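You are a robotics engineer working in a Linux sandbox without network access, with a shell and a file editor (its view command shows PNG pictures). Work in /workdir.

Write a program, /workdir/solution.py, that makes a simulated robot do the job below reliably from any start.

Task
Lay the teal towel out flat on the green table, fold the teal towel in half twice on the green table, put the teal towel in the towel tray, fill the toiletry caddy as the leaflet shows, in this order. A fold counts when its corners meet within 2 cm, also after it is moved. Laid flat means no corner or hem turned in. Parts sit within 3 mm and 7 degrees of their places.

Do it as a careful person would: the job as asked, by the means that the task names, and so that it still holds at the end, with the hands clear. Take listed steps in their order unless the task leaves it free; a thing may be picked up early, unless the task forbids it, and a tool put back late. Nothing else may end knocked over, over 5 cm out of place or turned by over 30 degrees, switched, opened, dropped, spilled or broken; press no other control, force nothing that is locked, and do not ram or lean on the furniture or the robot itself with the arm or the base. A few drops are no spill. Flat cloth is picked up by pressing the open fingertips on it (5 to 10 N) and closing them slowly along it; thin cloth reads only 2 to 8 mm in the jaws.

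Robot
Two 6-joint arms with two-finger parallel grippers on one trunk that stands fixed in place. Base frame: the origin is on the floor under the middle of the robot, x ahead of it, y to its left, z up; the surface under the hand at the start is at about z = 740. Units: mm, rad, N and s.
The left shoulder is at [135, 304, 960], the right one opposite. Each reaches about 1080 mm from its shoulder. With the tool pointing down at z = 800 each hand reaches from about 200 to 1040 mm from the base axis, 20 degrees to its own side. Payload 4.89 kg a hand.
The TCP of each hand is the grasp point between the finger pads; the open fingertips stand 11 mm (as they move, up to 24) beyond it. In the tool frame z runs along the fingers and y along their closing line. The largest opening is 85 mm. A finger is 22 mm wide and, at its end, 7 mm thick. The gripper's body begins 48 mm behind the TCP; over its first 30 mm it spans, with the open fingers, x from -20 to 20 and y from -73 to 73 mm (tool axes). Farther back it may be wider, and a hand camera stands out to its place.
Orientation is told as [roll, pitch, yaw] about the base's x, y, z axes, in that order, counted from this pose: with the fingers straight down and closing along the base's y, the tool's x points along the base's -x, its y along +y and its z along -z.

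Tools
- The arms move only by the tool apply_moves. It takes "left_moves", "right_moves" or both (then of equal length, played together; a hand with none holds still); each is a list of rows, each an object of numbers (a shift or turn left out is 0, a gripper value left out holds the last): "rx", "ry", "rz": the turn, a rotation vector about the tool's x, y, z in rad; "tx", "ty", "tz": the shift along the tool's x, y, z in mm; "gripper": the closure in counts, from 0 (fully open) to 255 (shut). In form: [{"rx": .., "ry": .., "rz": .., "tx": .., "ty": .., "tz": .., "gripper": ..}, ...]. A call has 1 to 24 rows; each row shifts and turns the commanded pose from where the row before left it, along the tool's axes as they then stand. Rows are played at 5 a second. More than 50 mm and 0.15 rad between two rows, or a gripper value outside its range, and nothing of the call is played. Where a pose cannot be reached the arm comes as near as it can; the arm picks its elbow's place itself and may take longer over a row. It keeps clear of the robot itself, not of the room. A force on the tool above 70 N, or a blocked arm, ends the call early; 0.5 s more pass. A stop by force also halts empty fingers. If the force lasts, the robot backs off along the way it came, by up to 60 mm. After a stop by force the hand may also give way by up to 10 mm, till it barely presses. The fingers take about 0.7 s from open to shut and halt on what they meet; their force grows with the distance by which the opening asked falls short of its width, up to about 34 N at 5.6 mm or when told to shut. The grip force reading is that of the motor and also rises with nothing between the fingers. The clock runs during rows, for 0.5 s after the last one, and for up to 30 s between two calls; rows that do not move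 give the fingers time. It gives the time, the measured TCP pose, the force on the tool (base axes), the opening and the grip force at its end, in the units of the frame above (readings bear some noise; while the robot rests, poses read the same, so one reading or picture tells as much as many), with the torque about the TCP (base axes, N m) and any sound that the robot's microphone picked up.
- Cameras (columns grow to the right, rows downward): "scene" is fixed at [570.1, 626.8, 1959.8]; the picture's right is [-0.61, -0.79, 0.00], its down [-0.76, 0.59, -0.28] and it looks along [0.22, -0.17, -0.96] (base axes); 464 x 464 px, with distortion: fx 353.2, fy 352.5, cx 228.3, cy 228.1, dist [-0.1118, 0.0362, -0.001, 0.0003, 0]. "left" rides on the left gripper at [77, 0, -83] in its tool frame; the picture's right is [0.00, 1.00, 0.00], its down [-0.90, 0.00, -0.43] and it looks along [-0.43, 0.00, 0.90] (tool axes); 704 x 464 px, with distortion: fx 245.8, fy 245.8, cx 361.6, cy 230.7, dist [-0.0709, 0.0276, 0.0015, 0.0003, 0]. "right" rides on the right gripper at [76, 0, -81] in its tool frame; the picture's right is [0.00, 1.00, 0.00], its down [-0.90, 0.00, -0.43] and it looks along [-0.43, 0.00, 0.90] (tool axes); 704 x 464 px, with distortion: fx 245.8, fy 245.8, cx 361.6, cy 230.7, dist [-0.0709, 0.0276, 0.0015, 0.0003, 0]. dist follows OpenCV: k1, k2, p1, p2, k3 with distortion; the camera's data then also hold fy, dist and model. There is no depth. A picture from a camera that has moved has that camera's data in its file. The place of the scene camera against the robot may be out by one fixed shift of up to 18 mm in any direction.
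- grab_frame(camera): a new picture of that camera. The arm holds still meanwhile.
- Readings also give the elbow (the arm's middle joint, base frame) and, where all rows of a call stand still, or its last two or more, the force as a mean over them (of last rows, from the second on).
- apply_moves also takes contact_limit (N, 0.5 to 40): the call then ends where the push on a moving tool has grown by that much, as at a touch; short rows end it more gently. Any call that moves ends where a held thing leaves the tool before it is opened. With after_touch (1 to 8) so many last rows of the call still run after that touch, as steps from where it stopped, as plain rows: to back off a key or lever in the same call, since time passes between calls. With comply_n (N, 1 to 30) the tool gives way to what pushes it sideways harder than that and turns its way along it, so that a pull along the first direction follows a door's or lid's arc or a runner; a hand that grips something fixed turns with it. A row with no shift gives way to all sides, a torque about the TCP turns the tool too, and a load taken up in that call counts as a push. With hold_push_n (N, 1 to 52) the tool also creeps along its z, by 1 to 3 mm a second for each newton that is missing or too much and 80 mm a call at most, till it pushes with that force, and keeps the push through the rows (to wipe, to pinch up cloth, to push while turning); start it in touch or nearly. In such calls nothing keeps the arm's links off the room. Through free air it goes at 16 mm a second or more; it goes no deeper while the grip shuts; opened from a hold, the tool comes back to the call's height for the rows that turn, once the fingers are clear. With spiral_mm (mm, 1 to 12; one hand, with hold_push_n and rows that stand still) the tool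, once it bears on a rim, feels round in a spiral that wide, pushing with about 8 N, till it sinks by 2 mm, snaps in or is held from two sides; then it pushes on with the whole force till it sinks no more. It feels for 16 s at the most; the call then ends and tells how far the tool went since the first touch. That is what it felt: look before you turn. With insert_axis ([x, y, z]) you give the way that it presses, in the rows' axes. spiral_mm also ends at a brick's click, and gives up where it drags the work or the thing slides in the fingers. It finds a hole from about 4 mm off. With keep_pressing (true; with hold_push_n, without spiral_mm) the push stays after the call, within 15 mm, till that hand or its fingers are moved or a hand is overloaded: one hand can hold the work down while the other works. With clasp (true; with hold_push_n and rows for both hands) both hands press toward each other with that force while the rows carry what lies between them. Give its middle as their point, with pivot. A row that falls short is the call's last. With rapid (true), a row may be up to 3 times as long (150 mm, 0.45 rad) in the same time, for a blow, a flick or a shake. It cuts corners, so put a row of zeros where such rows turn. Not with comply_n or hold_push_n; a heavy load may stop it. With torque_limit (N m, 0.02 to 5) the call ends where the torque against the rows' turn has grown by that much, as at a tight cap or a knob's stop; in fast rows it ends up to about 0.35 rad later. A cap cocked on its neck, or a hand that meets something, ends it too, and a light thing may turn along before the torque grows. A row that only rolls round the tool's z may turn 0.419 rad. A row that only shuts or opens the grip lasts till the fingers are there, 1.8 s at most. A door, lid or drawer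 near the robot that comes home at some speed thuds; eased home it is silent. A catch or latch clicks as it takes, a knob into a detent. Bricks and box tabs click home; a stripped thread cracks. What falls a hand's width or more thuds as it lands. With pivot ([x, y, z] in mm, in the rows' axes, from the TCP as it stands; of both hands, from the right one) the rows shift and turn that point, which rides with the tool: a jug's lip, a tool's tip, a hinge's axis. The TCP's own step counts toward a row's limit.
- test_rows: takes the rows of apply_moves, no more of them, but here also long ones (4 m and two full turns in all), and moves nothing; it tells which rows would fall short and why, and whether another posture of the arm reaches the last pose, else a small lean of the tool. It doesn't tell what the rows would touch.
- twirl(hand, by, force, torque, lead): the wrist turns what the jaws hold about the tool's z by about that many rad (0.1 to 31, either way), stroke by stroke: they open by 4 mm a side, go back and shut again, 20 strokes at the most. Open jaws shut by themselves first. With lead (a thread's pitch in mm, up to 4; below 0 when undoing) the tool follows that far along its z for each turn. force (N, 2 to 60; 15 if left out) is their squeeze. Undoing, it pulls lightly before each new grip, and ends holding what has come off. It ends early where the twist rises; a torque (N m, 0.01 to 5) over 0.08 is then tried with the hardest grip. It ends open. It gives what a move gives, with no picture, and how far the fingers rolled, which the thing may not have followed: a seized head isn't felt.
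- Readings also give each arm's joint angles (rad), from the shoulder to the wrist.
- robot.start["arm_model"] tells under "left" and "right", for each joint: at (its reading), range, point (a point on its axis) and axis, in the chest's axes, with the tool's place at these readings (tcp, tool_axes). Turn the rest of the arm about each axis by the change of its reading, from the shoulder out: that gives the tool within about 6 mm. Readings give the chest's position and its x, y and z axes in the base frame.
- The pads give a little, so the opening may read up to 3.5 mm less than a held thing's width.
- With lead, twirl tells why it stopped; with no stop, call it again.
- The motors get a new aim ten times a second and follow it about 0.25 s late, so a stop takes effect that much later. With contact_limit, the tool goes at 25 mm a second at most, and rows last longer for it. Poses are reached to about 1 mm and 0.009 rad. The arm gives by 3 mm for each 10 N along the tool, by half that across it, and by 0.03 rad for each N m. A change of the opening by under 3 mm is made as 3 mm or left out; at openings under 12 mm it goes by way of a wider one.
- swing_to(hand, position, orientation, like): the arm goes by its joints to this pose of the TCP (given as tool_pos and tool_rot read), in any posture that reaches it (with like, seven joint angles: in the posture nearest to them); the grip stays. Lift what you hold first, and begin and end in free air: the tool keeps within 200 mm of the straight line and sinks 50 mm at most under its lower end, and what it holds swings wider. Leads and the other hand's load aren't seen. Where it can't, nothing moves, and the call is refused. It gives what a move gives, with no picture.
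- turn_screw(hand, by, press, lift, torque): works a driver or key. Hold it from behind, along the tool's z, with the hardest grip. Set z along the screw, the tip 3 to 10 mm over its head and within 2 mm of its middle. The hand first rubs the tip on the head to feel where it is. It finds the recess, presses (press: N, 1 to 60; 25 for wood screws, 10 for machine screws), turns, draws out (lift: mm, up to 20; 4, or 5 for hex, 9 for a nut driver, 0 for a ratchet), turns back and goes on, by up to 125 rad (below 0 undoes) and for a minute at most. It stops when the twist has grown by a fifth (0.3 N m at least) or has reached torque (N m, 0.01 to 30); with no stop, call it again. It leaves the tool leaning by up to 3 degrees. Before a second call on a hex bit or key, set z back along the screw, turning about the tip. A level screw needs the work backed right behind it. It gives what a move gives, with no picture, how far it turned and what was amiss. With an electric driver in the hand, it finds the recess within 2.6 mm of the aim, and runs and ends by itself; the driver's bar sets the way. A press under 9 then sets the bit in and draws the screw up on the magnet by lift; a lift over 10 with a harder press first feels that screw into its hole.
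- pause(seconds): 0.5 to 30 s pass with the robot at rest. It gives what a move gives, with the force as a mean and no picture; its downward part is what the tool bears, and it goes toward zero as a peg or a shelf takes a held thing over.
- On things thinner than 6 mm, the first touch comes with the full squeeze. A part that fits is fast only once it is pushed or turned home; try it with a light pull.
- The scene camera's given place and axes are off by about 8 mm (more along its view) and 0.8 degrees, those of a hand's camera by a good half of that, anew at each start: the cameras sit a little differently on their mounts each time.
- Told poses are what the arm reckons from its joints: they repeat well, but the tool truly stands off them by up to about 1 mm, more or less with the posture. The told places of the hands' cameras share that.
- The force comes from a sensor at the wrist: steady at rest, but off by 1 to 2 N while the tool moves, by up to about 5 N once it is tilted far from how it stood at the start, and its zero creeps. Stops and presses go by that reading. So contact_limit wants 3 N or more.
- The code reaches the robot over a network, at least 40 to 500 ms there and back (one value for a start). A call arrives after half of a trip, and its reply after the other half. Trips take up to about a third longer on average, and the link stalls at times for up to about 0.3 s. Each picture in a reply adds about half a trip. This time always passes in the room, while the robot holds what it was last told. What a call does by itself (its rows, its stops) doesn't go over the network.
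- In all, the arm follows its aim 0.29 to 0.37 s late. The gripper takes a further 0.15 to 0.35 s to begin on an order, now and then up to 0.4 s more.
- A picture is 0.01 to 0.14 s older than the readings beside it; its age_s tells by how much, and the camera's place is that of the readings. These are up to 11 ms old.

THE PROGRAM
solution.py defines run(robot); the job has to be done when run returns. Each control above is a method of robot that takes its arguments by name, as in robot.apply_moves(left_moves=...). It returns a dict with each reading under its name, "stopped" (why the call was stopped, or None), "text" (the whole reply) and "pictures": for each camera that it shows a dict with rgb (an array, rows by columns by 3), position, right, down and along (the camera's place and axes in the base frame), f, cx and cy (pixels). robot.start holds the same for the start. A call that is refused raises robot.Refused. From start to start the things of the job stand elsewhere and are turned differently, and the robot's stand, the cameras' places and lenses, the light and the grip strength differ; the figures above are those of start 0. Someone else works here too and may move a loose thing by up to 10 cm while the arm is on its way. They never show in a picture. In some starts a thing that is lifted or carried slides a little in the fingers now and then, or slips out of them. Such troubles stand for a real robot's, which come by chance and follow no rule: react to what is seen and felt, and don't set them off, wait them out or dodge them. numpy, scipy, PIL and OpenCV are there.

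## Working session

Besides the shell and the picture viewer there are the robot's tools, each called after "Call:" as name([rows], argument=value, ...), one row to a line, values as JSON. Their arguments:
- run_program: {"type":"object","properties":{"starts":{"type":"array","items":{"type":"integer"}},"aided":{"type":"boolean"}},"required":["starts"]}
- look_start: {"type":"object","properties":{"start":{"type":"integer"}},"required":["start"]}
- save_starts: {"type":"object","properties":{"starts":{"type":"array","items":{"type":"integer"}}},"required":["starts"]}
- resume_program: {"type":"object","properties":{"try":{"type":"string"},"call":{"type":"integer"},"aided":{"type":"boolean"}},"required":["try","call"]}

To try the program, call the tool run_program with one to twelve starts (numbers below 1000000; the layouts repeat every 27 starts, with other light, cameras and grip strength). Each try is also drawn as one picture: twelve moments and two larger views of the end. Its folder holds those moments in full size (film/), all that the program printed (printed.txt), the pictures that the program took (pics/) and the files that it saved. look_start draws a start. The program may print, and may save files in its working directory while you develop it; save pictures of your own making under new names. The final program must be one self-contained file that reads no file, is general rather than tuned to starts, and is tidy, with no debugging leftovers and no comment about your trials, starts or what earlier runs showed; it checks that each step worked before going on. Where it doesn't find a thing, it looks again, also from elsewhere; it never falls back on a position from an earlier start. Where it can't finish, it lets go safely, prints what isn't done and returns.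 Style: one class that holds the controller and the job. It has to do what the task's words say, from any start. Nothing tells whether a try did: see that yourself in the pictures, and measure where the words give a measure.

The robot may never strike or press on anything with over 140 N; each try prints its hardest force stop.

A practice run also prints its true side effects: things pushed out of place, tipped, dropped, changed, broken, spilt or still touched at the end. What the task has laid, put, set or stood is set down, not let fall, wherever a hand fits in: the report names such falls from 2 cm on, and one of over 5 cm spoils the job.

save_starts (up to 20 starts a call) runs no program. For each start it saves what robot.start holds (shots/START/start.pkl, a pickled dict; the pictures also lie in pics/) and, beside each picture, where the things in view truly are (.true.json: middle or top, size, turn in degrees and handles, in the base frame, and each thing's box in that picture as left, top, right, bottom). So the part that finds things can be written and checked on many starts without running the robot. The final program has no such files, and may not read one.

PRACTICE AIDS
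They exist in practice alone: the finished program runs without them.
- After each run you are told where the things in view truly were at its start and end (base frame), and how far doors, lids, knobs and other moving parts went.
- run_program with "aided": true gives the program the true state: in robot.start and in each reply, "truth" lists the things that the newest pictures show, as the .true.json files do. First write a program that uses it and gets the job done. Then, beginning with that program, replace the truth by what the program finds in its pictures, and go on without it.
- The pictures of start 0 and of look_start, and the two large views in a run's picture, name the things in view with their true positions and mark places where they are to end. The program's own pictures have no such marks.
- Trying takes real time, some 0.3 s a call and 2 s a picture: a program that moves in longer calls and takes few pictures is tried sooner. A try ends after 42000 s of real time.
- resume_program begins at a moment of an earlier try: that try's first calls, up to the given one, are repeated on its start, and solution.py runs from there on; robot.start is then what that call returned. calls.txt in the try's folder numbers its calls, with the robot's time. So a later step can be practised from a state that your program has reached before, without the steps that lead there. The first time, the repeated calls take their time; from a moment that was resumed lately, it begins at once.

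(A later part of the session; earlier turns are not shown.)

```bash
cd /workdir; cat src/30_towel.py
```

```text
    # ------------------------------------------------------------ seeing the towel

    def overview(self, centre, span=420, spread=70):
        """Two pictures from above a point of the table, their long side across the table."""
        views = []
        for side in (-1, 1):
            target = self.world(centre + np.array([side * spread, 0]))
            turn = wrap(self.heading - azimuth('left', target) - .2)
            if posture('left', *self.pose('left'))[2] < turn - PI / 2 and turn > .4:
                turn -= PI
            views.append(self.look_at(target, span, turn))
        return views

    def find_edge(self):
        """Set the table's near edge exactly, from the left hand's camera."""
        for centre in ((0, 130), (0, 60), (0, 220)):
            views = self.overview(np.array(centre), 330)
            top = largest(ndimage.binary_opening(share(views, ('table', 'teal'), self.world(MAP)) > .5, iterations=2))
            edge = MAP[top.argmax(0), np.arange(MAP.shape[1])]
            edge = edge[(np.abs(edge[:, 0]) < 200) & (np.abs(edge[:, 1]) < 80)]
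            if len(edge) > 150:
                du, dv, u, v = cv2.fitLine(edge.astype(np.float32), cv2.DIST_HUBER, 0, .01, .01).ravel()
                self.origin, self.heading = self.world((0, v - u * dv / du - .7))[:2], self.heading - math.atan(dv / du)
                return
        raise RuntimeError("the table's edge was not found")

    def see_towel(self, centre, span, layers):
        """The towel's shape; also notes what else takes up room on the table."""
        self.withdraw()
        for offset in ((0, 0), (0, -60), (260, 0), (-160, 0)):
            views = self.overview(np.add(centre, offset), span)
            bare, teal = (share(views, colours, self.world(MAP, layers * LAYER - 2)) for colours in (('table', 'grey'), ('teal',)))
            other = share(views, set(PALETTE) - {'table', 'grey', 'teal'}, self.world(MAP))
            taken = ndimage.binary_opening(((self.clearance < 0) & (bare < .4)) | (other > .6), iterations=2) & (MAP[..., 1] > 8)
            self.clearance = MAP_PITCH * (ndimage.distance_transform_edt(~taken) - ndimage.distance_transform_edt(taken))
            shape = trace(teal > .55)
            if shape:
                return shape
        raise RuntimeError('the towel was not found')

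    def corner_near(self, views, point, within, layers=1):
        """The towel's corner that lies next to a point."""
        shape = trace(share(views, ['teal'], self.world(MAP, layers * LAYER - 2)) > .55)
        corners = [corner for corner in (shape.corners if shape else []) if norm(corner.point - point) < within]
        if not corners:
            raise RuntimeError('a corner of the towel is not where it should be')
        return min(corners, key=lambda corner: corner.flaw + norm(corner.point - point) / 6), shape

    @staticmethod
    def rectangle(shape):
        """The shape's corners nearest to those of the box around it: near and far toward -u, near and far toward u."""
        box = cv2.boxPoints(cv2.minAreaRect(shape.line.astype(np.float32)))
        box = [box[(box @ way).argmax()] for way in ((-1, -1), (-1, 1), (1, -1), (1, 1))]
        return [min(shape.corners + [Corner(point, None, 99)], key=lambda corner: norm(corner.point - point) + 40 * (corner.flaw == 99))
                for point in box]

    def is_flat(self, shape):
        a, b, c, d = corners = self.rectangle(shape)
        sides = np.array([norm(one.point - other.point) for one, other in ((a, c), (b, d), (a, b), (c, d))])
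        return (max(corner.flaw for corner in corners) < 13 and shape.area > .965 * TOWEL_WIDTH * TOWEL_LENGTH
                and np.abs(sides - np.repeat([TOWEL_WIDTH, TOWEL_LENGTH], 2)).max() < 14
                and shape.line[:, 1].min() > 2 and self.room(shape.line).min() > -6)

    @staticmethod
    def is_folded(shape, size):
        """Whether the outline is a full rectangle of this size; a layer that is out of place enlarges it."""
        sides = np.sort(cv2.minAreaRect(shape.line.astype(np.float32))[1])
        return bool(np.all(np.abs(sides - np.sort(size)) < 14)) and shape.area > .88 * sides.prod()

    # ------------------------------------------------------------ room on the table

    def room(self, points):
        """The distance from points of the table to the nearest thing on it other than the towel."""
        cells = np.round((points - MAP[0, 0]) / MAP_PITCH).astype(int).clip(0, np.subtract(MAP.shape[1::-1], 1))
        return self.clearance[cells[..., 1], cells[..., 0]]

    def fits(self, pose, margin=8):
        """Whether a hand at this pose keeps clear of the things on the table; the leaflet at the back is tall."""
        hull = pose[0] + HAND_HULL @ pose[1].T
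        points = self.on_table(hull)
        exposed = (hull[:, 2] < self.table_z + TRAY_HEIGHT + margin) | (points[:, 1] > 490)
        return (self.room(points[exposed]).min() > margin
                and all(self.gap_to_others(None, point[None, :2], point[2] - margin) > margin for point in hull))

    def choose_spot(self, size, nearest, farthest, merit, turns=np.linspace(-.12, .12, 9)):
        """Where to draw a cloth of some size onto the table, by free room and by merit(at).

        The spot is its near corner toward -u and its turn; at(x, y) gives a point of the cloth for all spots.
        """
        u, v, turn = (axis.ravel() for axis in np.meshgrid(np.arange(-260, -60, 3.0), np.arange(nearest, farthest, 6.0), turns))
        corners = np.c_[u, v + size[0] * np.maximum(-turn, 0)]

        def at(x, y):
            return corners + x * unit(turn) + y * unit(turn + PI / 2)

        rim = [at(x, y) for x in (0, size[0]) for y in np.arange(size[1], -farthest, -12)]
        rim += [at(x, size[1]) for x in np.arange(0, size[0], 20)]
        room = self.room(np.array(rim)).min(0)
        best = (np.minimum(room, 24) + 6 * np.minimum(room - 7, 0) + merit(at) - 50 * np.abs(turn)).argmax()
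        return np.r_[corners[best], turn[best]]

    def strain(self, hand, points, easy):
        """How far points of the table lie beyond a distance from an arm's base."""
        return np.maximum(distance(hand, self.world(points)) - easy, 0)

    def flat_spot(self):
        return self.choose_spot((TOWEL_WIDTH, TOWEL_LENGTH + 8), 28, 50, lambda at: (
            at(0, 0)[:, 1] / 30 - (self.strain('right', at(INSET, 0), 990) / 20) ** 2
            - (self.strain('left', at(TOWEL_WIDTH - INSET, 385), 1020) / 20) ** 2))

    def fold_spot(self):
        """Where to make the first fold, so that the right hand has room to take its side edge for the second."""
        tall = np.array([self.on_table(pose) for pose, _ in self.last_seen.values() if pose[2] > self.table_z + 45] + [(0, 1e4)])

        def merit(at):
            grip = at(12, 172) - at(0, 0) * (0, 1) - (0, OVERHANG)
            gap = outside(tall - grip[:, None] + (32, 0), (110, 70)).min(1) - 15
            return 2 * np.minimum(gap, 14) - 2 * self.strain('right', grip, 972) - at(0, 0)[:, 1] / 6

        return self.choose_spot((TOWEL_WIDTH + 6, 240), 14, 15, merit)

    def lane_edge(self, depth):
        """The least u at which cloth can be laid on the table, from its near edge to some depth."""
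        return self.choose_spot((210, depth), 30, 31, lambda at: -at(0, 0)[:, 0] / 5, [0])[0]

    # ------------------------------------------------------------ handling cloth

    def tip(self, hand):
        """A hand's fingertips as u, v and height over the table."""
        position, axes = self.pose(hand)
        tip = position + TIP * axes[:, 2]
        return np.r_[self.on_table(tip), tip[2] - self.table_z]

    def has_cloth(self, hand):
        return 1.2 < self.opening(hand) < 20

    def square(self, right, left, height, back=0.0, lean=.2, roll=0.0):
        """Both hands at two points, closing across the table or turned back from that; the right one may be rolled on."""
        tip = self.world(left, height)
        for more in np.arange(0, .6, .02):
            pose = aim('left', tip, self.heading + PI + back + more, azimuth('left', tip))
            if -MAX_WRIST < posture('left', *pose)[2] < 1:
                break
        return {'right': outward('right', self.world(right, height), lean, back * .94 + roll), 'left': pose}

    def withdraw(self):
        """Take the empty right hand out of the way."""
        u, v, height = self.tip('right')
        if u > -550 and not self.has_cloth('right'):
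            self.move({'right': outward('right', self.world((u - 20, v), max(height, 170)), .3)},
                      {'right': outward('right', self.world((-620, 330), 300), .5)}, rest=0)

    def carry(self, *stations, **options):
        if not self.move(*stations, **options) or not all(map(self.has_cloth, stations[0])):
            raise RuntimeError('the towel slipped from the fingers')

    def pinch(self, poses, opening=35, corner=None, layers=1):
        """Pinch up cloth at poses, given by hand, whose fingertips are on the table, if a corner is still there."""
        def lifted(height):
            return {hand: (position + (height + 11 * norm(axes[:2, 2])) * UP, axes) for hand, (position, axes) in poses.items()}

        self.move(lifted(130), opening=opening, rest=2)
        if corner is not None:
            self.corner_near([self.look()], corner, 9, layers)
        self.move(lifted(30), step=30)
        for hand in poses:
            self.move({hand: lifted(-6)[hand]}, step=5, contact_limit=4, rest=0)
            if self.tip(hand)[2] > 22:
                raise RuntimeError('the fingers met something other than the towel')
        closing = [{'gripper': round(count)} for count in (*np.linspace((85 - opening) * 3, 210, 5), 255)]
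        self.play({hand: closing + [{}] * 3 for hand in poses}, hold_push_n=7)
        if not all(map(self.has_cloth, poses)):
            raise RuntimeError('the fingers did not catch the towel')

    def let_go(self, hands, opening=45):
        self.set_fingers(hands, opening)
        self.shift(hands, 90 * UP, step=25, rest=0)

    def put_down(self):
        """Lay whatever cloth the hands hold along the free lane, and let go."""
        hands = [hand for hand in HANDS if self.has_cloth(hand)]
        if all(self.tip(hand)[2] < 35 for hand in hands):
            hands = []
        for hand in HANDS:
            if hand not in hands:
                self.set_fingers([hand], 45)
                self.shift([hand], max(150 - self.tip(hand)[2], 0) * UP, step=25, rest=0)
        if hands == ['right']:
            self.park('left')
        self.withdraw()
        if hands:
            width = min(norm(self.tip('left') - self.tip('right')), 200) * (len(hands) - 1)
            u = self.flat_spot()[0] + (TOWEL_WIDTH - width) / 2
            u -= self.strain('right', (u, 140), 1030) * ('right' in hands)
            start, height = self.tip(hands[0])[1], self.tip(hands[0])[2]
            path = [self.square((u, v), (u + width, v), z)
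                    for v, z in ((start, max(height, 200)), (110, 550), (120, 490), (320, 280), (400, 30))]
            self.move(*({hand: station[hand] for hand in hands} for station in path), step=25)
            self.let_go(hands)

    def end_grips(self, right, left, offset=0, height=0, lean=0.0):
        """The hands' poses for holding the two corners of the near end."""
        end = np.r_[right, bearing(left - right)]
        return self.square(*placed(end, [(INSET, 10), (norm(left - right) - INSET, 10)]) + (0, offset), height, -end[2], lean)

    def take_end(self, right, left):
        """Pinch up the two corners of the near end; gives the distance between the hands."""
        self.pinch(self.end_grips(right, left), corner=left)
        self.carry(self.end_grips(right, left, 25, 80, .2), self.end_grips(right, left, 10, 280, .2), step=35, rest=0)
        return norm(left - right) - 2 * INSET - 1

    def drape(self, spot, width, roll=0.0):
        """Hang the towel beyond the near edge and start drawing it over that edge toward a spot.

        Without a width between the hands, it is found by drawing them apart. Gives held(y, height):
        the hands' poses that keep the towel straight, y counted from the spot.
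        """
        def held(y, height):
            grips = placed(spot, [(TOWEL_WIDTH - INSET - width, y + lead), (TOWEL_WIDTH - INSET, y)])
            return self.square(*grips, height, -spot[2], roll=roll)

        lead, edge = 0, -placed(spot, (TOWEL_WIDTH / 2, 0))[1]
        known, width = width, width or norm(self.tip('left') - self.tip('right'))
        self.carry(held(edge - 85, 425), step=30, rest=2)
        if not known:
            width = 285
            self.move({'right': held(edge - 85, 425)['right']}, step=5, contact_limit=3.5)
            width = norm(self.tip('left') - self.tip('right')) - 6
        self.carry(*(held(edge + y, height) for y, height in ((-85, 300), (-45, 245), (15, 165), (215, 105))), step=30, rest=2)
        across = np.arange(TOWEL_WIDTH - 90, TOWEL_WIDTH + 60)
        points = placed(spot, np.stack(np.meshgrid(across, edge + np.arange(25, 45, 4)), -1))
        covered = share([self.look()], ['teal'], self.world(points, 10)).mean(0) > .5
        if covered.any():
            lead = np.clip(width * (across[covered].max() - TOWEL_WIDTH) / 200, -45, 45)
        return held

    # ------------------------------------------------------------ laying the towel flat

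    def free_end(self, shape):
        """The right and the left corner of a short edge that faces the robot within reach, if there is one."""
        ends = []
        for right, left in itertools.permutations(shape.corners, 2):
            edge = left.point - right.point
            if (shape.area > .6 * TOWEL_WIDTH * TOWEL_LENGTH and -25 < norm(edge) - TOWEL_WIDTH < 15 and edge[0] > .85 * norm(edge)
                    and max(left.flaw, right.flaw) < 14 and (left.inward + right.inward)[1] > 1 and min(left.point[1], right.point[1]) > 1
                    and not self.strain('right', right.point, 1050) and not self.strain('left', left.point, 960)
                    and all(self.fits(pose, 0) for pose in self.end_grips(right.point, left.point).values())):
                ends.append((left.flaw + right.flaw, len(ends), (right.point, left.point)))
        return min(ends)[2] if ends else None

    def spread(self, width=None, roll=0.0):
        """Draw the towel that both hands hold by a short edge out over the table, and let go."""
        held = self.drape(self.flat_spot(), width, roll)
        self.carry(held(340, 55), held(386, 12), step=25, rest=2)
        self.let_go(HANDS, 35)

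    def corner_grip(self, hand, corner, skew):
        """A pose with room for pinching a corner, closing at about a skew to its bisector; None if there is none.

        One finger has to stand on the cloth and the other beside it, and a hand that leans has to set down both.
        The right hand rather has its camera toward its base: from there its wrist can turn either way.
< truncated lines 263-267 >
...NSET, 20, 29), (0, 4, 14)))
            point = corner.point + turned((depth, -math.copysign(aside, askew)), bearing(corner.inward))
            pose = aim(hand, self.world(point), straight + turn, straight + wrap(turn, PI))
            lean = norm(pose[1][:2, 2])
            if lean < .56 and abs(posture(hand, *pose)[2]) < MAX_WRIST and point[1] > 14:
                options.append((abs(abs(askew) - skew) + 2 * lean + (hand == 'right' and turn > 1), turn, pose))
        return next((pose for *_, pose in sorted(options) if self.fits(pose)), None)

    def first_corner(self, shape, skip):
        """Where to take a crumpled towel: at a sharp corner near the robot, else far out on its rim."""
        centre = shape.line.mean(0)
        options = sorted((corner for corner in shape.corners if corner.flaw < 8), key=lambda corner: corner.flaw + corner.point[1] / 40)
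        for point in sorted(shape.line[::30], key=lambda point: -norm(point - centre)):
            inward = unit(bearing(centre - point))
            options.append(Corner(point + 20 * inward, inward, None))
        usable = list(itertools.islice((corner for corner in options if self.corner_grip('left', corner, 0)), skip + 1))
        if not usable:
            raise RuntimeError('there is no room for taking the towel')
        return usable[skip % len(usable)]

    def lay_tail(self, inward):
        """Lift the towel by the left hand and draw it out along the table; gives the corner that trails and its distance.

        If that corner does not come to lie open, the towel is laid on its other face.
        """
        spot = np.array([self.lane_edge(100) + 22, 90, .5])
        side = math.copysign(PI / 2, math.sin(coordinates('left', *self.pose('left'))[3] - self.heading + bearing(inward)))

        def held(ahead, height, aside=0):
            tip = self.world(placed(spot, (ahead, aside)), height)
            return {'left': aim('left', tip, self.heading - spot[2] + side, azimuth('left', tip))}

        self.shift(['left'], 110 * UP, step=30, rest=0)
        for side in (side, -side):
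            self.carry(held(200, 380), held(130, 580), held(-20, 590), step=30, rest=5)
            self.carry(held(-20, 505), held(420, 170), held(380, 170, -110), step=22, rest=0)
            self.move({'right': outward('right', self.world(spot[:2] - (20, 0), 150), .45)}, opening=85, rest=2)
            shape = trace(share([self.look('right')], ['teal'], self.world(MAP, 3)) > .55)
            corner = shape and min(shape.corners, key=lambda corner: corner.point @ unit(spot[2]), default=None)
            if corner and corner.flaw < 10:
                return corner, norm(np.r_[placed(spot, (420, 0)) - corner.point, 170])
            self.withdraw()
        raise RuntimeError("the towel's lowest corner did not come to lie open")

    def take_diagonal(self, corner, skew):
        """Get hold of two opposite corners; gives the distance between them.

        The lowest point of a hanging towel is a corner. It is laid on the table to be pinched up:
        by the right hand if it lies about a diagonal away from the left hand, else by the left hand, which starts over.
        """
        for _ in range(3):
            grip = self.corner_grip('left', corner, skew)
            if not grip:
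                break
            self.pinch({'left': grip})
            corner, width = self.lay_tail(corner.inward)
            grip = width > 405 and self.corner_grip('right', corner, PI / 4)
            if grip:
                self.pinch({'right': grip})
                return width
            self.withdraw()
            self.carry({'left': outward('left', self.world((20, 300), 150))}, {'left': outward('left', self.world((20, 300), 40))}, step=25)
            self.let_go(['left'])
            skew = PI / 4
        raise RuntimeError('no diagonal of the towel was found')

    def open_out(self, shape, attempt):
        """Get hold of a diagonal and draw the two corners that hang below it onto the table; go on with one of them."""
        width = self.take_diagonal(self.first_corner(shape, attempt // 2), attempt % 2 * PI / 4)
        roll = PI * (abs(posture('right', *self.pose('right'))[2]) < PI / 2)
        end = np.array([self.flat_spot()[0] + 35, 360, -.35])
        self.shift(['right'], 165 * UP, step=25, rest=0)
        for path, rest in ((((250, 380),), 6), (((250, 290), (200, 230), (70, 115), (0, 55)), 1)):
            self.carry(*({'right': outward('right', self.world(placed(end, (0, -back)), height), .2, roll),
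                          'left': outward('left', self.world(placed(end, (width + 5, -back)), height))} for back, height in path),
                       step=25, rest=rest)
        self.let_go(['left'])
        self.take_flap(end[:2] + (55, -235), roll)

    def take_flap(self, expected, roll):
        """With the left hand, take the corner that shares a short edge with the right hand's; then spread the towel.

        The right hand may hold either hem of its corner. It ends turned halfway, so that neither is wrapped round it.
        """
        corner, _ = self.corner_near(self.overview(expected + (40, -20), 300, 40), expected, 100)
        turn = bearing(corner.inward) - PI / 4
        right, left = self.tip('right')[:2], corner.point + turned((10, INSET), turn)
        grip = self.square(right, left, 0, PI / 2 - turn)['left']
        if not self.fits(grip, 3):
            raise RuntimeError('there is no room for taking the corner')
        self.pinch({'left': grip})
        width = min(norm(self.tip('left') - self.tip('right')), 225)

        def held(offset, height, back):
            return {'right': outward('right', self.world(right + offset, height), .3, roll * (.5 + back / PI)),
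                    'left': self.square(right, right + offset + width * unit(-back), height, back)['left']}

        self.carry({'left': self.square(right, left, 70, PI / 2 - turn)['left'], 'right': self.pose('right')},
                   held((20, -10), 200, .42 * PI), held((25, -70), 380, .2 * PI), held((20, -220), 460, 0), step=30, rest=0)
        self.spread(roll=roll / 2)

    # ------------------------------------------------------------ folding

    def lower_edge(self, expected, layers):
        """The corner toward u of the edge that lies on the table, and that edge's turn, as a spot."""
        corner, shape = self.corner_near([self.look()], expected[:2], 60, layers)
        offsets = turned(shape.line - corner.point, -expected[2])
        edge = shape.line[(offsets[:, 0] < -10) & (offsets[:, 0] > -200) & (np.abs(offsets[:, 1]) < 20)]
        return np.r_[corner.point, (bearing(straight_line(edge[edge[:, 0].argsort()])[1]) + expected[2]) / 2]

    def fold_across(self, end):
        """First fold: take the near corners, draw the towel over the table's edge and bring them back onto its far end."""
        spot = self.fold_spot()
        width = self.take_end(*end)
        held = self.drape(spot, width)
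        self.carry(held(285, 200), held(250, 175), held(215, 165), step=25, rest=2)
        spot = self.lower_edge(np.r_[placed(spot, (TOWEL_WIDTH, 0)), spot[2] + .02], 1)
        self.carry(*(self.square(*placed(spot, [(-17 - width, y), (-14, y)]), height, -spot[2])
                     for y, height in ((211, 159), (137, 149), (80, 106), (45, 64), (26, 24))), step=20, rest=2)
        self.let_go(HANDS)
        return placed(spot, (-TOWEL_WIDTH / 2, TOWEL_LENGTH / 4))

    def slide(self, point, offset):
        """Press lightly on the folded towel and slide it over the table."""
        def pressing(height):
            return aim('left', self.world(point, height), self.heading + PI / 2, 0)

        self.go(*pressing(90), opening=70, rest=0)
        self.go(*pressing(30), step=25)
        self.go(*pressing(-12), step=4, contact_limit=3.5, rest=0)
        self.shift(['left'], self.world(offset) - self.world((0, 0)), step=12, hold_push_n=3, rest=2)
        self.shift(['left'], 90 * UP, step=25, rest=0)

    def sideways(self, point, height, degrees, lean):
        """The left hand pointing along a direction of the table, one finger under the other."""
        toward = self.heading - math.radians(degrees)
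        axes = attitude(toward + PI / 2, lean * unit(toward))
        return {'left': (self.world(point, height) - TIP * axes[:, 2], axes)}

    def take_side(self, shape):
        """Take the side edge of the once folded towel; gives how far the left grip is from the hem.

        A pinch would shift the loose corners against each other, so they are slid over the table's edge and clamped.
        """
        near, far, other, _ = (corner.point for corner in self.rectangle(shape))
        length = norm(far - near)
        self.slide((near + other) / 2 + (0, 65), (0, -OVERHANG - near[1]))
        far, shape = self.corner_near(self.overview(near * (1, 0) + (50, 70), 270, 30), (far[0], length - OVERHANG), 30, 2)
        side = shape.line[(np.abs(shape.line[:, 0] - far.point[0]) < 40) & (np.abs(shape.line[:, 1] - 20) < 15)].mean(0)
        spot = np.r_[far.point, bearing(far.point - side) - PI / 2]
        back = (far.point[1] + 4) / math.cos(spot[2]) + 22 * math.tan(spot[2])
        if not 12 < length - back < 36:
            raise RuntimeError('the towel did not slide as far as it should')
        grip = placed(spot, (22, -back))
        self.move(self.sideways(grip - (0, 45), 150, 85, .9), self.sideways(grip - (4, 45), 13, 85, 1.2), opening=85, rest=0)
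        self.move(self.sideways(grip, 10, 85, 1.2), step=15)
        self.set_fingers(['left'], 0)
        self.pinch({'right': outward('right', self.world(placed(spot, (12, -33)), 6), .22, PI / 2 - .1)}, 40)
        if self.opening('left') < 4 or self.opening('right') < 5:
            raise RuntimeError('the fingers caught only one layer')
        return length - back

    def fold_along(self, shape):
        """Second fold: take the side edge, turn the towel in the air, draw it over the table's edge and fold it."""
        u = self.lane_edge(215) + 36
        inset = self.take_side(shape)
        right = self.tip('right')[:2]
        width = norm(self.tip('left')[:2] - right) - 3

        def held(at, height, back=0.0, degrees=140, lean=.7, nearer=0, lower=0):
            left = at + turned((math.sqrt(width ** 2 - nearer ** 2 - lower ** 2), -nearer), -back)
            return {'right': self.square(at, left, height, back, .3)['right'], **self.sideways(left, height - lower, degrees, lean)}

        clear = right[0] + 75 - self.strain('right', right + (75, 0), 1045)
        self.carry(held(right + (30, 0), 70, PI / 2, 88, 1.15), step=20, rest=0)
        self.carry(held((clear, right[1]), 200, .45 * PI, 97, 1.0), held((clear, right[1] - 40), 305, .3 * PI, 120, .9),
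                   held((u, -45), 310, 0, 150, .9, lower=20), step=30, rest=4)
        self.carry(*(held((u, v), height, nearer=nearer, lower=20 - nearer) for v, height, nearer in (
            (-45, 230, 0), (45, 215, 2), (115, 195, 5), (255, 120, 14), (200, 112, 12))),
            held((u, 158), 110, 0, 148, .75, 10, 6), step=22, rest=2)
        spot = self.lower_edge(np.array([u + width + inset, 48, 0]), 2)
        self.carry(*(held(placed(spot, (-inset - width, y)), height, -spot[2], degrees, lean, nearer) for y, height, degrees, lean, nearer in (
            (110, 104, 148, .75, 8), (72, 79, 155, .8, 9), (50, 53, 162, .85, 10), (38, 32, 165, .85, 12))), step=20, rest=2)
        self.set_fingers(['left'], 30)
        self.shift(['left'], -60 * self.pose('left')[1][:, 2] - 12 * UP, step=15, rest=0)
        self.let_go(HANDS)
        return placed(spot, (-TOWEL_LENGTH / 4, TOWEL_WIDTH / 4))

    # ------------------------------------------------------------ into the tray

    def find_tray(self):
        """The tray's middle and its turn, counted so that its short side runs about along u; None if it is not seen."""
        colours = set(PALETTE) - {'table', 'grey'}
        for centre in ((300, 210), (380, 210), (300, 120), (300, 320)):
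            views = self.overview(np.array(centre), 380)
            low, high = (share(views, colours, self.world(MAP, height)) > .5 for height in (0, TRAY_HEIGHT))
            patch = largest(ndimage.binary_opening(low & high & (MAP[..., 0] > 0) & (np.abs(MAP[..., 1] - 250) < 246), iterations=3))
            if patch.any():
                middle, sides, degrees = cv2.minAreaRect(MAP[patch].astype(np.float32))
                if norm(np.sort(sides) - TRAY_INSIDE - 12) < 20:
                    return np.r_[middle, wrap(math.radians(degrees + 90 * (sides[0] > sides[1])), PI)]
        return None

    def take_stack(self, shape):
        """Slide the folded towel's loose corners over the table's edge, scoop them up, clamp them and lift the towel."""
        corner = self.rectangle(shape)[2].point
        self.slide(corner + (-95, 65), (0, -46 - corner[1]))
        corner = self.corner_near(self.overview(corner * (1, 0) + (-40, 0), 240, 30), (corner[0], -42), 50, 3)[0].point

        def held(ahead, height):
            return self.sideways((corner[0] - 42, -1) + ahead * unit(math.radians(142)), height, 142, 1.2)

        self.move(held(-80, 140), held(-100, -4), opening=85)
        self.move(held(0, -4), held(0, 35), step=15)
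        self.set_fingers(['left'], 0)
        self.carry(held(10, 80), held(55, 160), held(70, 245), step=20)

    def put_in_tray(self, shape):
        """Lay the folded towel into the tray, drawing it from as far out as the arm reaches toward the near corner."""
        tray = self.find_tray()
        if tray is None:
            raise RuntimeError('the towel tray was not found')
        self.take_stack(shape)
        degrees = math.degrees(tray[2]) + 50
        aside = np.clip(degrees - math.degrees(self.heading - azimuth('left', self.world(tray[:2]))), -15, 15)

        def held(ahead, height, far=1.0):
            point = placed(tray, (-92, -122)) + (55 + ahead) * unit(math.radians(degrees))
            return self.sideways(point, height, degrees - far * aside, .95 + .25 * far)

        run = next(run for run in range(260, -260, -5) if posture('left', *held(run, 215)['left'])[0] < MAX_STRETCH)
        way = [held(.55 * run, 150, .8), held(.22 * run, 98, .4), held(0, 48, 0)]
        if self.variant // 2 == 0:
            self.carry(held(run, 235), step=30, rest=6)
            self.carry(held(run, 208), *way, step=12, rest=2)
        else:
            pace = 48 if self.variant // 2 == 1 else 85
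            self.carry(held(run - 2 * pace, 235), held(run - 2 * pace, 228), step=30, rest=6)
            self.carry(held(run - pace, 228), held(run, 224), held(run - 5, 195), held(.78 * run, 172, .9), way[0], held(.38 * run, 124, .6), way[1],
                       held(.1 * run, 72, .2), way[2], step=pace + 1, rest=2, **({'rapid': True} if pace > 50 else {}))
        self.set_fingers(['left'], 26)
        self.move(held(-65, 58, 0), held(-80, 140, 0), step=12)
        return tray[:2]
```

```bash
cd /workdir; sed -n 256,275p src/30_towel.py; cat src/35_job.py src/90_run.py
```

```text
        self.let_go(HANDS, 35)

    def corner_grip(self, hand, corner, skew):
        """A pose with room for pinching a corner, closing at about a skew to its bisector; None if there is none.

        One finger has to stand on the cloth and the other beside it, and a hand that leans has to set down both.
        The right hand rather has its camera toward its base: from there its wrist can turn either way.
        """
        straight, options = azimuth(hand, self.world(corner.point)), []
        for turn in (np.arange(-PI, PI, PI / 24) if hand == 'left' else np.r_[-.45:.5:.15, PI + .1:PI + .5:.15]):
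            askew = wrap(self.heading - straight - turn - PI / 2 - bearing(corner.inward), PI)
            depth, aside = (np.interp(abs(askew), (0, PI / 4, PI / 2), values) for values in ((INSET, 20, 29), (0, 4, 14)))
            point = corner.point + turned((depth, -math.copysign(aside, askew)), bearing(corner.inward))
            pose = aim(hand, self.world(point), straight + turn, straight + wrap(turn, PI))
            lean = norm(pose[1][:2, 2])
            if lean < .56 and abs(posture(hand, *pose)[2]) < MAX_WRIST and point[1] > 14:
                options.append((abs(abs(askew) - skew) + 2 * lean + (hand == 'right' and turn > 1), turn, pose))
        return next((pose for *_, pose in sorted(options) if self.fits(pose)), None)

    def first_corner(self, shape, skip):

    # ------------------------------------------------------------ the towel's part of the job

    def lies_in_tray(self, shape):
        tray = self.find_tray() if self.room(shape.line).min() < 0 else None
        return tray is not None and outside(turned(shape.line - tray[:2], -tray[2]), TRAY_INSIDE).max() < 6

    def do_towel(self, rounds=24):
        """Look at the towel and take the step that its state calls for, till it lies folded in the tray."""
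        folds, lays, mishaps = 0, 0, 0
        for _ in range(rounds):
            shape = self.see_towel(*self.towel_view)
            self.towel_view = WHOLE_LANE
            if folds and not self.is_folded(shape, FOLDED_SIZES[folds]):
                shape = self.see_towel(shape.line.mean(0), 420, 2 * folds)
                if not self.is_folded(shape, FOLDED_SIZES[folds]):
                    folds = 0
                    continue
            if folds == 2 and self.lies_in_tray(shape):
                return
            end = self.free_end(shape)
            try:
                if folds == 2 and self.room(shape.line).min() > 0:
                    self.towel_view = self.put_in_tray(shape), 300, 5
                elif folds == 1:
                    self.towel_view, folds = (self.fold_along(shape), 260, 4), 2
                elif end and self.is_flat(shape):
                    self.towel_view, folds, lays = (self.fold_across(end), 330, 2), 1, 0
                elif end and lays < 3:
                    lays += 1
                    self.spread(self.take_end(*end))
                else:
                    folds, lays = 0, 0
                    self.open_out(shape, mishaps)
                mishaps = 0
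            except RuntimeError as mishap:
                print(mishap)
                mishaps += 1
                self.put_down()
        raise RuntimeError('the towel does not lie folded in its tray')


def run(robot):
    Housekeeper(robot).work()
```

```bash
cd /workdir; cat src/40_caddy.py
```

```text
    # ------------------------------------------------------------ finding toiletries

    def find_part(self, views, part, centre, half, in_caddy=False):
        """A loose part's top as x, y, z, yaw and whether it lies on its side; None if it is not in the views."""
        pitch = 2.0 if half > 60 else 1.0
        cells = grid(centre, half, pitch)
        free = (self.on_table(cells)[..., 1] > 0) & (self.on_table(cells)[..., 1] < 520)
        for other in self.seated:
            free &= norm(cells - self.place_of(other)) > other.top[0] / 2 + 8
        over_caddy = outside(turned(cells - self.caddy[:2], -self.caddy[3]), CADDY_SIZE) < 0
        bases = [(self.table_z + BOARD_HEIGHT, ~over_caddy), (self.table_z, ~over_caddy)]
        bases += [(self.caddy[2], over_caddy), (self.caddy[2] - POCKET_DEPTH, over_caddy)] * in_caddy
        shapes = [(part.height, part.top, False)] + [(BOTTLE_WIDTH / 2, (BOTTLE_BODY, BOTTLE_WIDTH), True)] * (part in BOTTLES)
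        best = .15, None
        for (base, region), (height, size, lying) in itertools.product(bases, shapes):
            score, yaws = match(self.part_area(views, part, raised(cells, base + height), lying), size, pitch)
            score *= free & region
            for _ in range(2):
                cell = np.unravel_index(score.argmax(), score.shape)
                if score[cell] < best[0]:
                    break
                guess = np.r_[cells[cell], base + height, yaws[cell]]
                fitted, agreement = fit_outline(views, flat_model(*outline(size)), guess, (4, 4, .15, .1), (pitch + .7, 1.5, 1),
                                                far_side=not lying)
                merit = score[cell] * agreement / (1 + ((fitted[2] - guess[2]) / 4) ** 2)
                if agreement > .4 and merit > best[0]:
                    best = merit, (np.r_[fitted[:2], guess[2], fitted[3]], lying)
                score[norm(cells - cells[cell]) < 25] = 0
        return best[1]

    @staticmethod
    def part_area(views, part, points, lying):
        """How much a level grid of points looks like the top of a part."""
        pitch = points[0, 1, 0] - points[0, 0, 0]
        if part in BOTTLES and not lying:
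            shoulder = cv2.GaussianBlur(share(views, [part.colour], points - 20 * UP), (0, 0), 10 / pitch)
            return share(views, ['white'], points) * np.minimum(5 * shoulder, 1)
        area = share(views, [part.colour], points)
        if lying or part.colour == 'terracotta':
            area = cv2.morphologyEx(area, cv2.MORPH_CLOSE, cv2.getStructuringElement(cv2.MORPH_ELLIPSE, (int(36 / pitch) | 1,) * 2))
        return area

    def place_of(self, part):
        return self.caddy[:2] + turned(part.place, self.caddy[3])

    def survey(self, attempt=0):
        """Look over the board from three sides and note where the loose parts are; later attempts look wider."""
        self.rise()
        views = [self.look_at(self.world(self.board + np.multiply(offset, 1 + attempt / 2)), 320, turn)
                 for offset, turn in (((0, -50), -1.2), ((0, 0), .3), ((-60, 20), 1.9), ((110, 0), 1.0))[:3 + (attempt > 0)]]
        self.track_caddy(views)
        self.last_seen = {}
        for part in PARTS:
            found = part not in self.seated and self.find_part(views, part, self.world(self.board)[:2], 330 + 50 * attempt, attempt > 1)
            if found:
                self.last_seen[part] = found

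    def rise(self, height=150):
        climb = self.table_z + height - self.pose('left')[0][2]
        if climb > 0:
            self.shift(['left'], climb * UP, rest=0)

    def circle(self, xy, count, height=150):
        """Pictures with the upright, open hand over one point, at evenly spread turns of the wrist."""
        self.rise(height)
        position = raised(xy, self.table_z + height)
        first = math.copysign(PI - PI / count, posture('left', *self.pose('left'))[2])
        views = []
        for turn in np.linspace(first, -first, count):
            self.go(position, attitude(posture('left', position, TOOL_DOWN)[1] + turn), opening=85, rest=2)
            views.append(self.look())
        return views

    def inspect(self, part):
        """Find a part and look at it from all round; gives its pose, whether it lies, and the views."""
        for attempt in range(5):
            if part not in self.last_seen:
                self.survey(attempt)
            if part not in self.last_seen:
                continue
            pose, _ = self.last_seen.pop(part)
            views = self.circle(pose[:2], 4 if part in BOTTLES else 3)
            found = self.find_part(views, part, pose[:2], 50, attempt > 1)
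            if found:
                self.last_seen[part] = found
                if norm(found[0][:2] - pose[:2]) < 15:
                    return (*found, views)
        raise RuntimeError(f'the {part.name} was not found')

    @staticmethod
    def label_facing(part, pose, views):
        """The bearing of the pale label on a standing bottle."""
        around = np.radians(np.arange(360))
        heights = pose[2] - part.height + np.r_[24:42:2, 12:18:2, 48:54:2]
        surface = raised(np.tile(pose[:2] + BOTTLE_WIDTH / 2 * unit(around), (len(heights), 1, 1)), heights[:, None])
        pale, weights = [], []
        for view in views:
            tint = sample(view, view['tint'], surface)[..., :2]
            pale.append(norm(tint[:9].mean(0) - tint[9:].mean(0)))
            weights.append(np.maximum(np.cos(around - bearing(view['position'] - pose[:3])) - .45, 1e-3) ** 2 * np.isfinite(pale[-1]))
        pale = (np.nan_to_num(pale) * weights).sum(0) / (np.sum(weights, 0) + 1e-9)
        beyond = np.abs(wrap(around[:, None] - around)) - LABEL_HALF_ANGLE
        return around[(-np.sign(beyond) * (np.exp(-(beyond / .15) ** 2) + .1) @ pale).argmax()]

    # ------------------------------------------------------------ handling toiletries

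    def gap_to_others(self, part, points, height):
        """The least gap between points and the things other than a part that reach over a height."""
        gaps = [outside(turned(points - at[:2], -at[3]), (90, 30) if lying else other.foot or other.top).min()
                for other, (at, lying) in self.last_seen.items() if other is not part and at[2] + 15 * lying > height]
        gaps += [norm(points - self.place_of(other)).min() - other.top[0] / 2 for other in self.seated]
        if self.caddy[2] > height:
            gaps.append(outside(turned(points - self.caddy[:2], -self.caddy[3]), CADDY_SIZE).min())
        return min(gaps + [200])

    def free_place(self, part):
        """A clear place on the near part of the table, to stand a part on."""
        places = [(u, v) for u in range(-140, 0, 20) for v in (100, 150)]
        return self.world(max(places, key=lambda place: min(
            self.room(np.array(place)), self.gap_to_others(part, self.world([place])[:, :2], 0), 100) - place[1] / 10))[:2]

    def choose_yaws(self, part, pose, facing):
        """The room for the fingers, the tool's yaw for taking a part, and its yaw against the caddy for setting it down."""
        fingers = np.array([(x, y * (part.top[0] / 2 + 15)) for x in (-11, 0, 11) for y in (-1, 1)])
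        plans = []
        for pick in (pose[3] + np.array([PI / 2, -PI / 2]) if len(part.top) == 2 else np.arange(0, 2 * PI, PI / 12)):
            room = min(self.gap_to_others(part, pose[:2] + turned(fingers, pick), pose[2] - part.hold - 3), 12)
            if facing is None:
                puts = [PI / 2, -PI / 2] + [PI / 2 - .3, PI / 2 + .3] * (len(part.top) == 1)
            else:
                puts = [pick - facing - PI / 2]
            for put in puts:
                if self.can_turn_to(pose[:2], pick) and self.can_turn_to(self.place_of(part), self.caddy[3] + put):
                    plans.append((room - abs(wrap(put - PI / 2)) - .2 * abs(wrap(self.caddy[3] + put - pick)), room, pick, put))
        return max(plans)[1:]

    def settle(self, point, axes, drop):
        """Bring the point that lies a drop below the TCP to a place, as nearly as the arm can."""
        for _ in range(3):
            self.go(point - drop * axes[:, 2], axes, step=20, rest=2)
            position, now = self.pose('left')
            if norm((point - position - drop * now[:, 2])[:2]) < .35:
                break

    def take(self, part, pose, yaw, width):
        """Grip a standing part by its top; False if it has moved meanwhile or is not held."""
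        axes = attitude(yaw)
        self.go(raised(pose[:2], self.pose('left')[0][2]), axes, opening=width + 14, rest=0)
        self.settle(pose[:3] + 14 * UP, axes, fingertip(width))
        again, agreement = fit_outline([self.look()], flat_model(*outline(part.top)), pose, (4, 4, .1, .1), (2, 1.2), far_side=True)
        if agreement < .35 or norm(again[:2] - pose[:2]) > 2.5:
            return False
        if not self.shift(['left'], -(14 + part.hold) * UP, step=5, contact_limit=6):
            return False
        self.set_fingers(['left'], width - 5)
        return self.holds(width)

    def holds(self, width):
        return width - 4 < self.opening('left') < width + 3 and self.reading['left_gripper_force'] > 5

    def release(self, width):
        self.set_fingers(['left'], min(width + 9, 85))
        self.shift(['left'], -22 * self.pose('left')[1][:, 2], step=8, rest=0)

    def seat(self, part, axes, drop, offset):
        """Lower a held part into its place; True if it went all the way.

        Feeling round shakes the caddy, so it is kept for a part that a straight push does not bring in.
        """
        floor = self.caddy[2] - POCKET_DEPTH + part.seat

        def short():
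            return self.pose('left')[0][2] - drop - floor > 3

        self.settle(raised(self.place_of(part), floor + 16) - offset * axes[:, 0], axes, drop)
        self.shift(['left'], -18 * UP, step=2, contact_limit=4)
        for search in ({}, {'spiral_mm': 3}):
            if short() and self.holds(part.top[0]):
                self.play({'left': [{}] * 5}, hold_push_n=8, **search)
        return not short()

    def put_in(self, part):
        """One try at moving a part to its place in the caddy.

        What does not go in is stood on the table, and so is a part that can only be taken by its other sides.
        """
        pose, lying, views = self.inspect(part)
        if lying:
            return self.stand_up(part, pose, views)
        room, pick, put = self.choose_yaws(part, pose, self.label_facing(part, pose, views) if part in BOTTLES else None)
        width, looks = part.top[0], ((0, 0), (0, -30))
        if room < 1.5 and len(part.top) == 2:
            width, looks, pick = part.top[1], (), pose[3] + PI * (not self.can_turn_to(pose[:2], pose[3]))
        del self.last_seen[part]
        if not self.take(part, pose, pick, width):
            return self.release(width + 7)
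        position = self.pose('left')[0]
        drop, offset = position[2] - pose[2] + part.height, (pose[:3] - position) @ attitude(pick)[:, 0]
        height = self.table_z + 106 + drop
        self.go(raised(pose[:2], height), attitude(pick), step=25, rest=0)
        for aside in looks:
            if not self.holds(width):
                break
            self.go(raised(self.place_of(part) + turned(aside, self.caddy[3]), height), attitude(self.caddy[3] + put), step=30, rest=2)
            if self.track_caddy([self.look(load=part)]) and self.holds(width):
                self.go(raised(self.place_of(part), height), attitude(self.caddy[3] + put), rest=0)
                if self.seat(part, attitude(self.caddy[3] + put), drop, offset):
                    self.seated.add(part)
                    return self.release(width)
                self.rise(height - self.table_z)
        if self.holds(width):
            place = self.free_place(part)
            self.set_down(place, self.pose('left')[1], drop * UP)
            self.last_seen[part] = np.r_[place, self.table_z + part.height, pose[3]], False
        self.release(width + 7)

    def set_down(self, xy, axes, over_foot):
        """Stand the held part on the table; over_foot leads from its foot to the TCP."""
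        position = raised(xy, self.table_z) + over_foot
        self.move({'left': (position + 110 * UP, axes)}, {'left': (position + 14 * UP, axes)}, step=25)
        self.shift(['left'], -20 * UP, step=2, contact_limit=3.5)

    def stand_up(self, part, pose, views):
        """Take a lying bottle across its body and stand it on the table, the hand level and beyond the table's edge."""
        del self.last_seen[part]
        ends = [grid(pose[:2] + side * (BOTTLE_BODY / 2 + 8) * unit(pose[3]), 5, 1) for side in (1, -1)]
        cap = pose[3] + PI * np.argmax([share(views, ['white'], raised(end, pose[2] + 5)).mean() for end in ends])
        cap += next(aside for aside in (0, .1, -.1, .2, -.2, .3, -.3) if self.can_turn_to(pose[:2], cap + aside + PI))
        axes = attitude(cap + PI, -.15 * unit(cap))
        middle = pose[:3] + raised(8 * unit(cap), 0)
        self.go(middle - 110 * axes[:, 2], axes, opening=56, rest=0)
        self.go(middle - 50 * axes[:, 2], axes)
        if self.go(middle - 14 * axes[:, 2], axes, step=5, contact_limit=6):
            self.set_fingers(['left'], BOTTLE_WIDTH - 5)
            self.rise(170)
        if not self.holds(BOTTLE_WIDTH):
            return self.release(47)
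        place, toward = self.free_place(part), self.heading - PI / 2
        self.go(raised(place, self.table_z + 170), attitude(toward + PI), step=30, rest=0)
        axes = attitude(toward + PI, (PI / 2 - .15) * unit(toward))
        self.set_down(place, axes, (BOTTLE_BODY / 2 + 8) * UP - 14 * axes[:, 2])
        self.release(47)
        self.move({'left': (raised(place - 60 * unit(toward), self.table_z + 130), axes)},
                  {'left': (raised(place, self.table_z + 170), attitude(toward + PI))}, step=25, rest=0)
        self.last_seen[part] = np.r_[place, self.table_z + part.height, 0], False

    # ------------------------------------------------------------ the caddy's part of the job

    def misplaced(self):
        """The parts that are not to be seen in their places; the pot is judged by its lid."""
        views = self.circle(self.caddy[:2], 4, 190)
        self.track_caddy(views)
        wrong = set()
        for part in self.seated:
            expected = np.r_[self.place_of(part), self.caddy[2] - POCKET_DEPTH + part.seat + part.height, self.caddy[3]]
            fitted, agreement = fit_outline(views, flat_model(*outline(part.top)), expected, (4, 4, 1, .1), (2, 1.2), far_side=True)
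            covered = any(other.place == part.place and other.seat > part.seat for other in self.seated)
            if not covered and (agreement < .3 or norm(fitted[:2] - expected[:2]) > 4 or abs(fitted[2] - expected[2]) > 5):
                wrong.add(part)
        return wrong

    def do_caddy(self):
        """Put the parts in, in the leaflet's order, till all are seen in their places."""
        self.park('right')
        self.survey()
        for _ in range(3):
            for part in PARTS:
                for _ in range(5):
                    if part not in self.seated:
                        self.put_in(part)
                if part not in self.seated:
                    raise RuntimeError(f'the {part.name} did not go into its place')
            self.seated -= self.misplaced()
            if len(self.seated) == len(PARTS):
                return
        raise RuntimeError('not all toiletries are in their places')

    # ------------------------------------------------------------ the whole job

    def get_bearings(self):
        self.board = self.table_patch(self.find_table(), -1)
        self.calibrate('right')
        self.park('right')
        self.calibrate('left')
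        self.find_edge()
        self.survey()

    def clear_away(self):
        """Set down what the hands still hold and take them back."""
        if self.heading is not None and any(map(self.has_cloth, HANDS)):
            self.put_down()
        elif self.reading['left_gripper_force'] > 5 and self.opening('left') < 62:
            self.shift(['left'], (self.table_z - self.pose('left')[0][2]) * UP, step=5, contact_limit=4)
            self.release(self.opening('left'))
        for hand in HANDS:
            self.park(hand)

    def work(self):
        steps = [('finding the table and the caddy', self.get_bearings),
                 ('laying out, folding and putting away the towel', self.do_towel),
                 ('filling the caddy', self.do_caddy)]
        try:
            while steps:
                steps[0][1]()
                steps.pop(0)
        except (RuntimeError, ValueError, self.robot.Refused) as failure:
            print(f'Stopped: {failure}. Not done:', '; '.join(name for name, _ in steps))
        self.clear_away()
```

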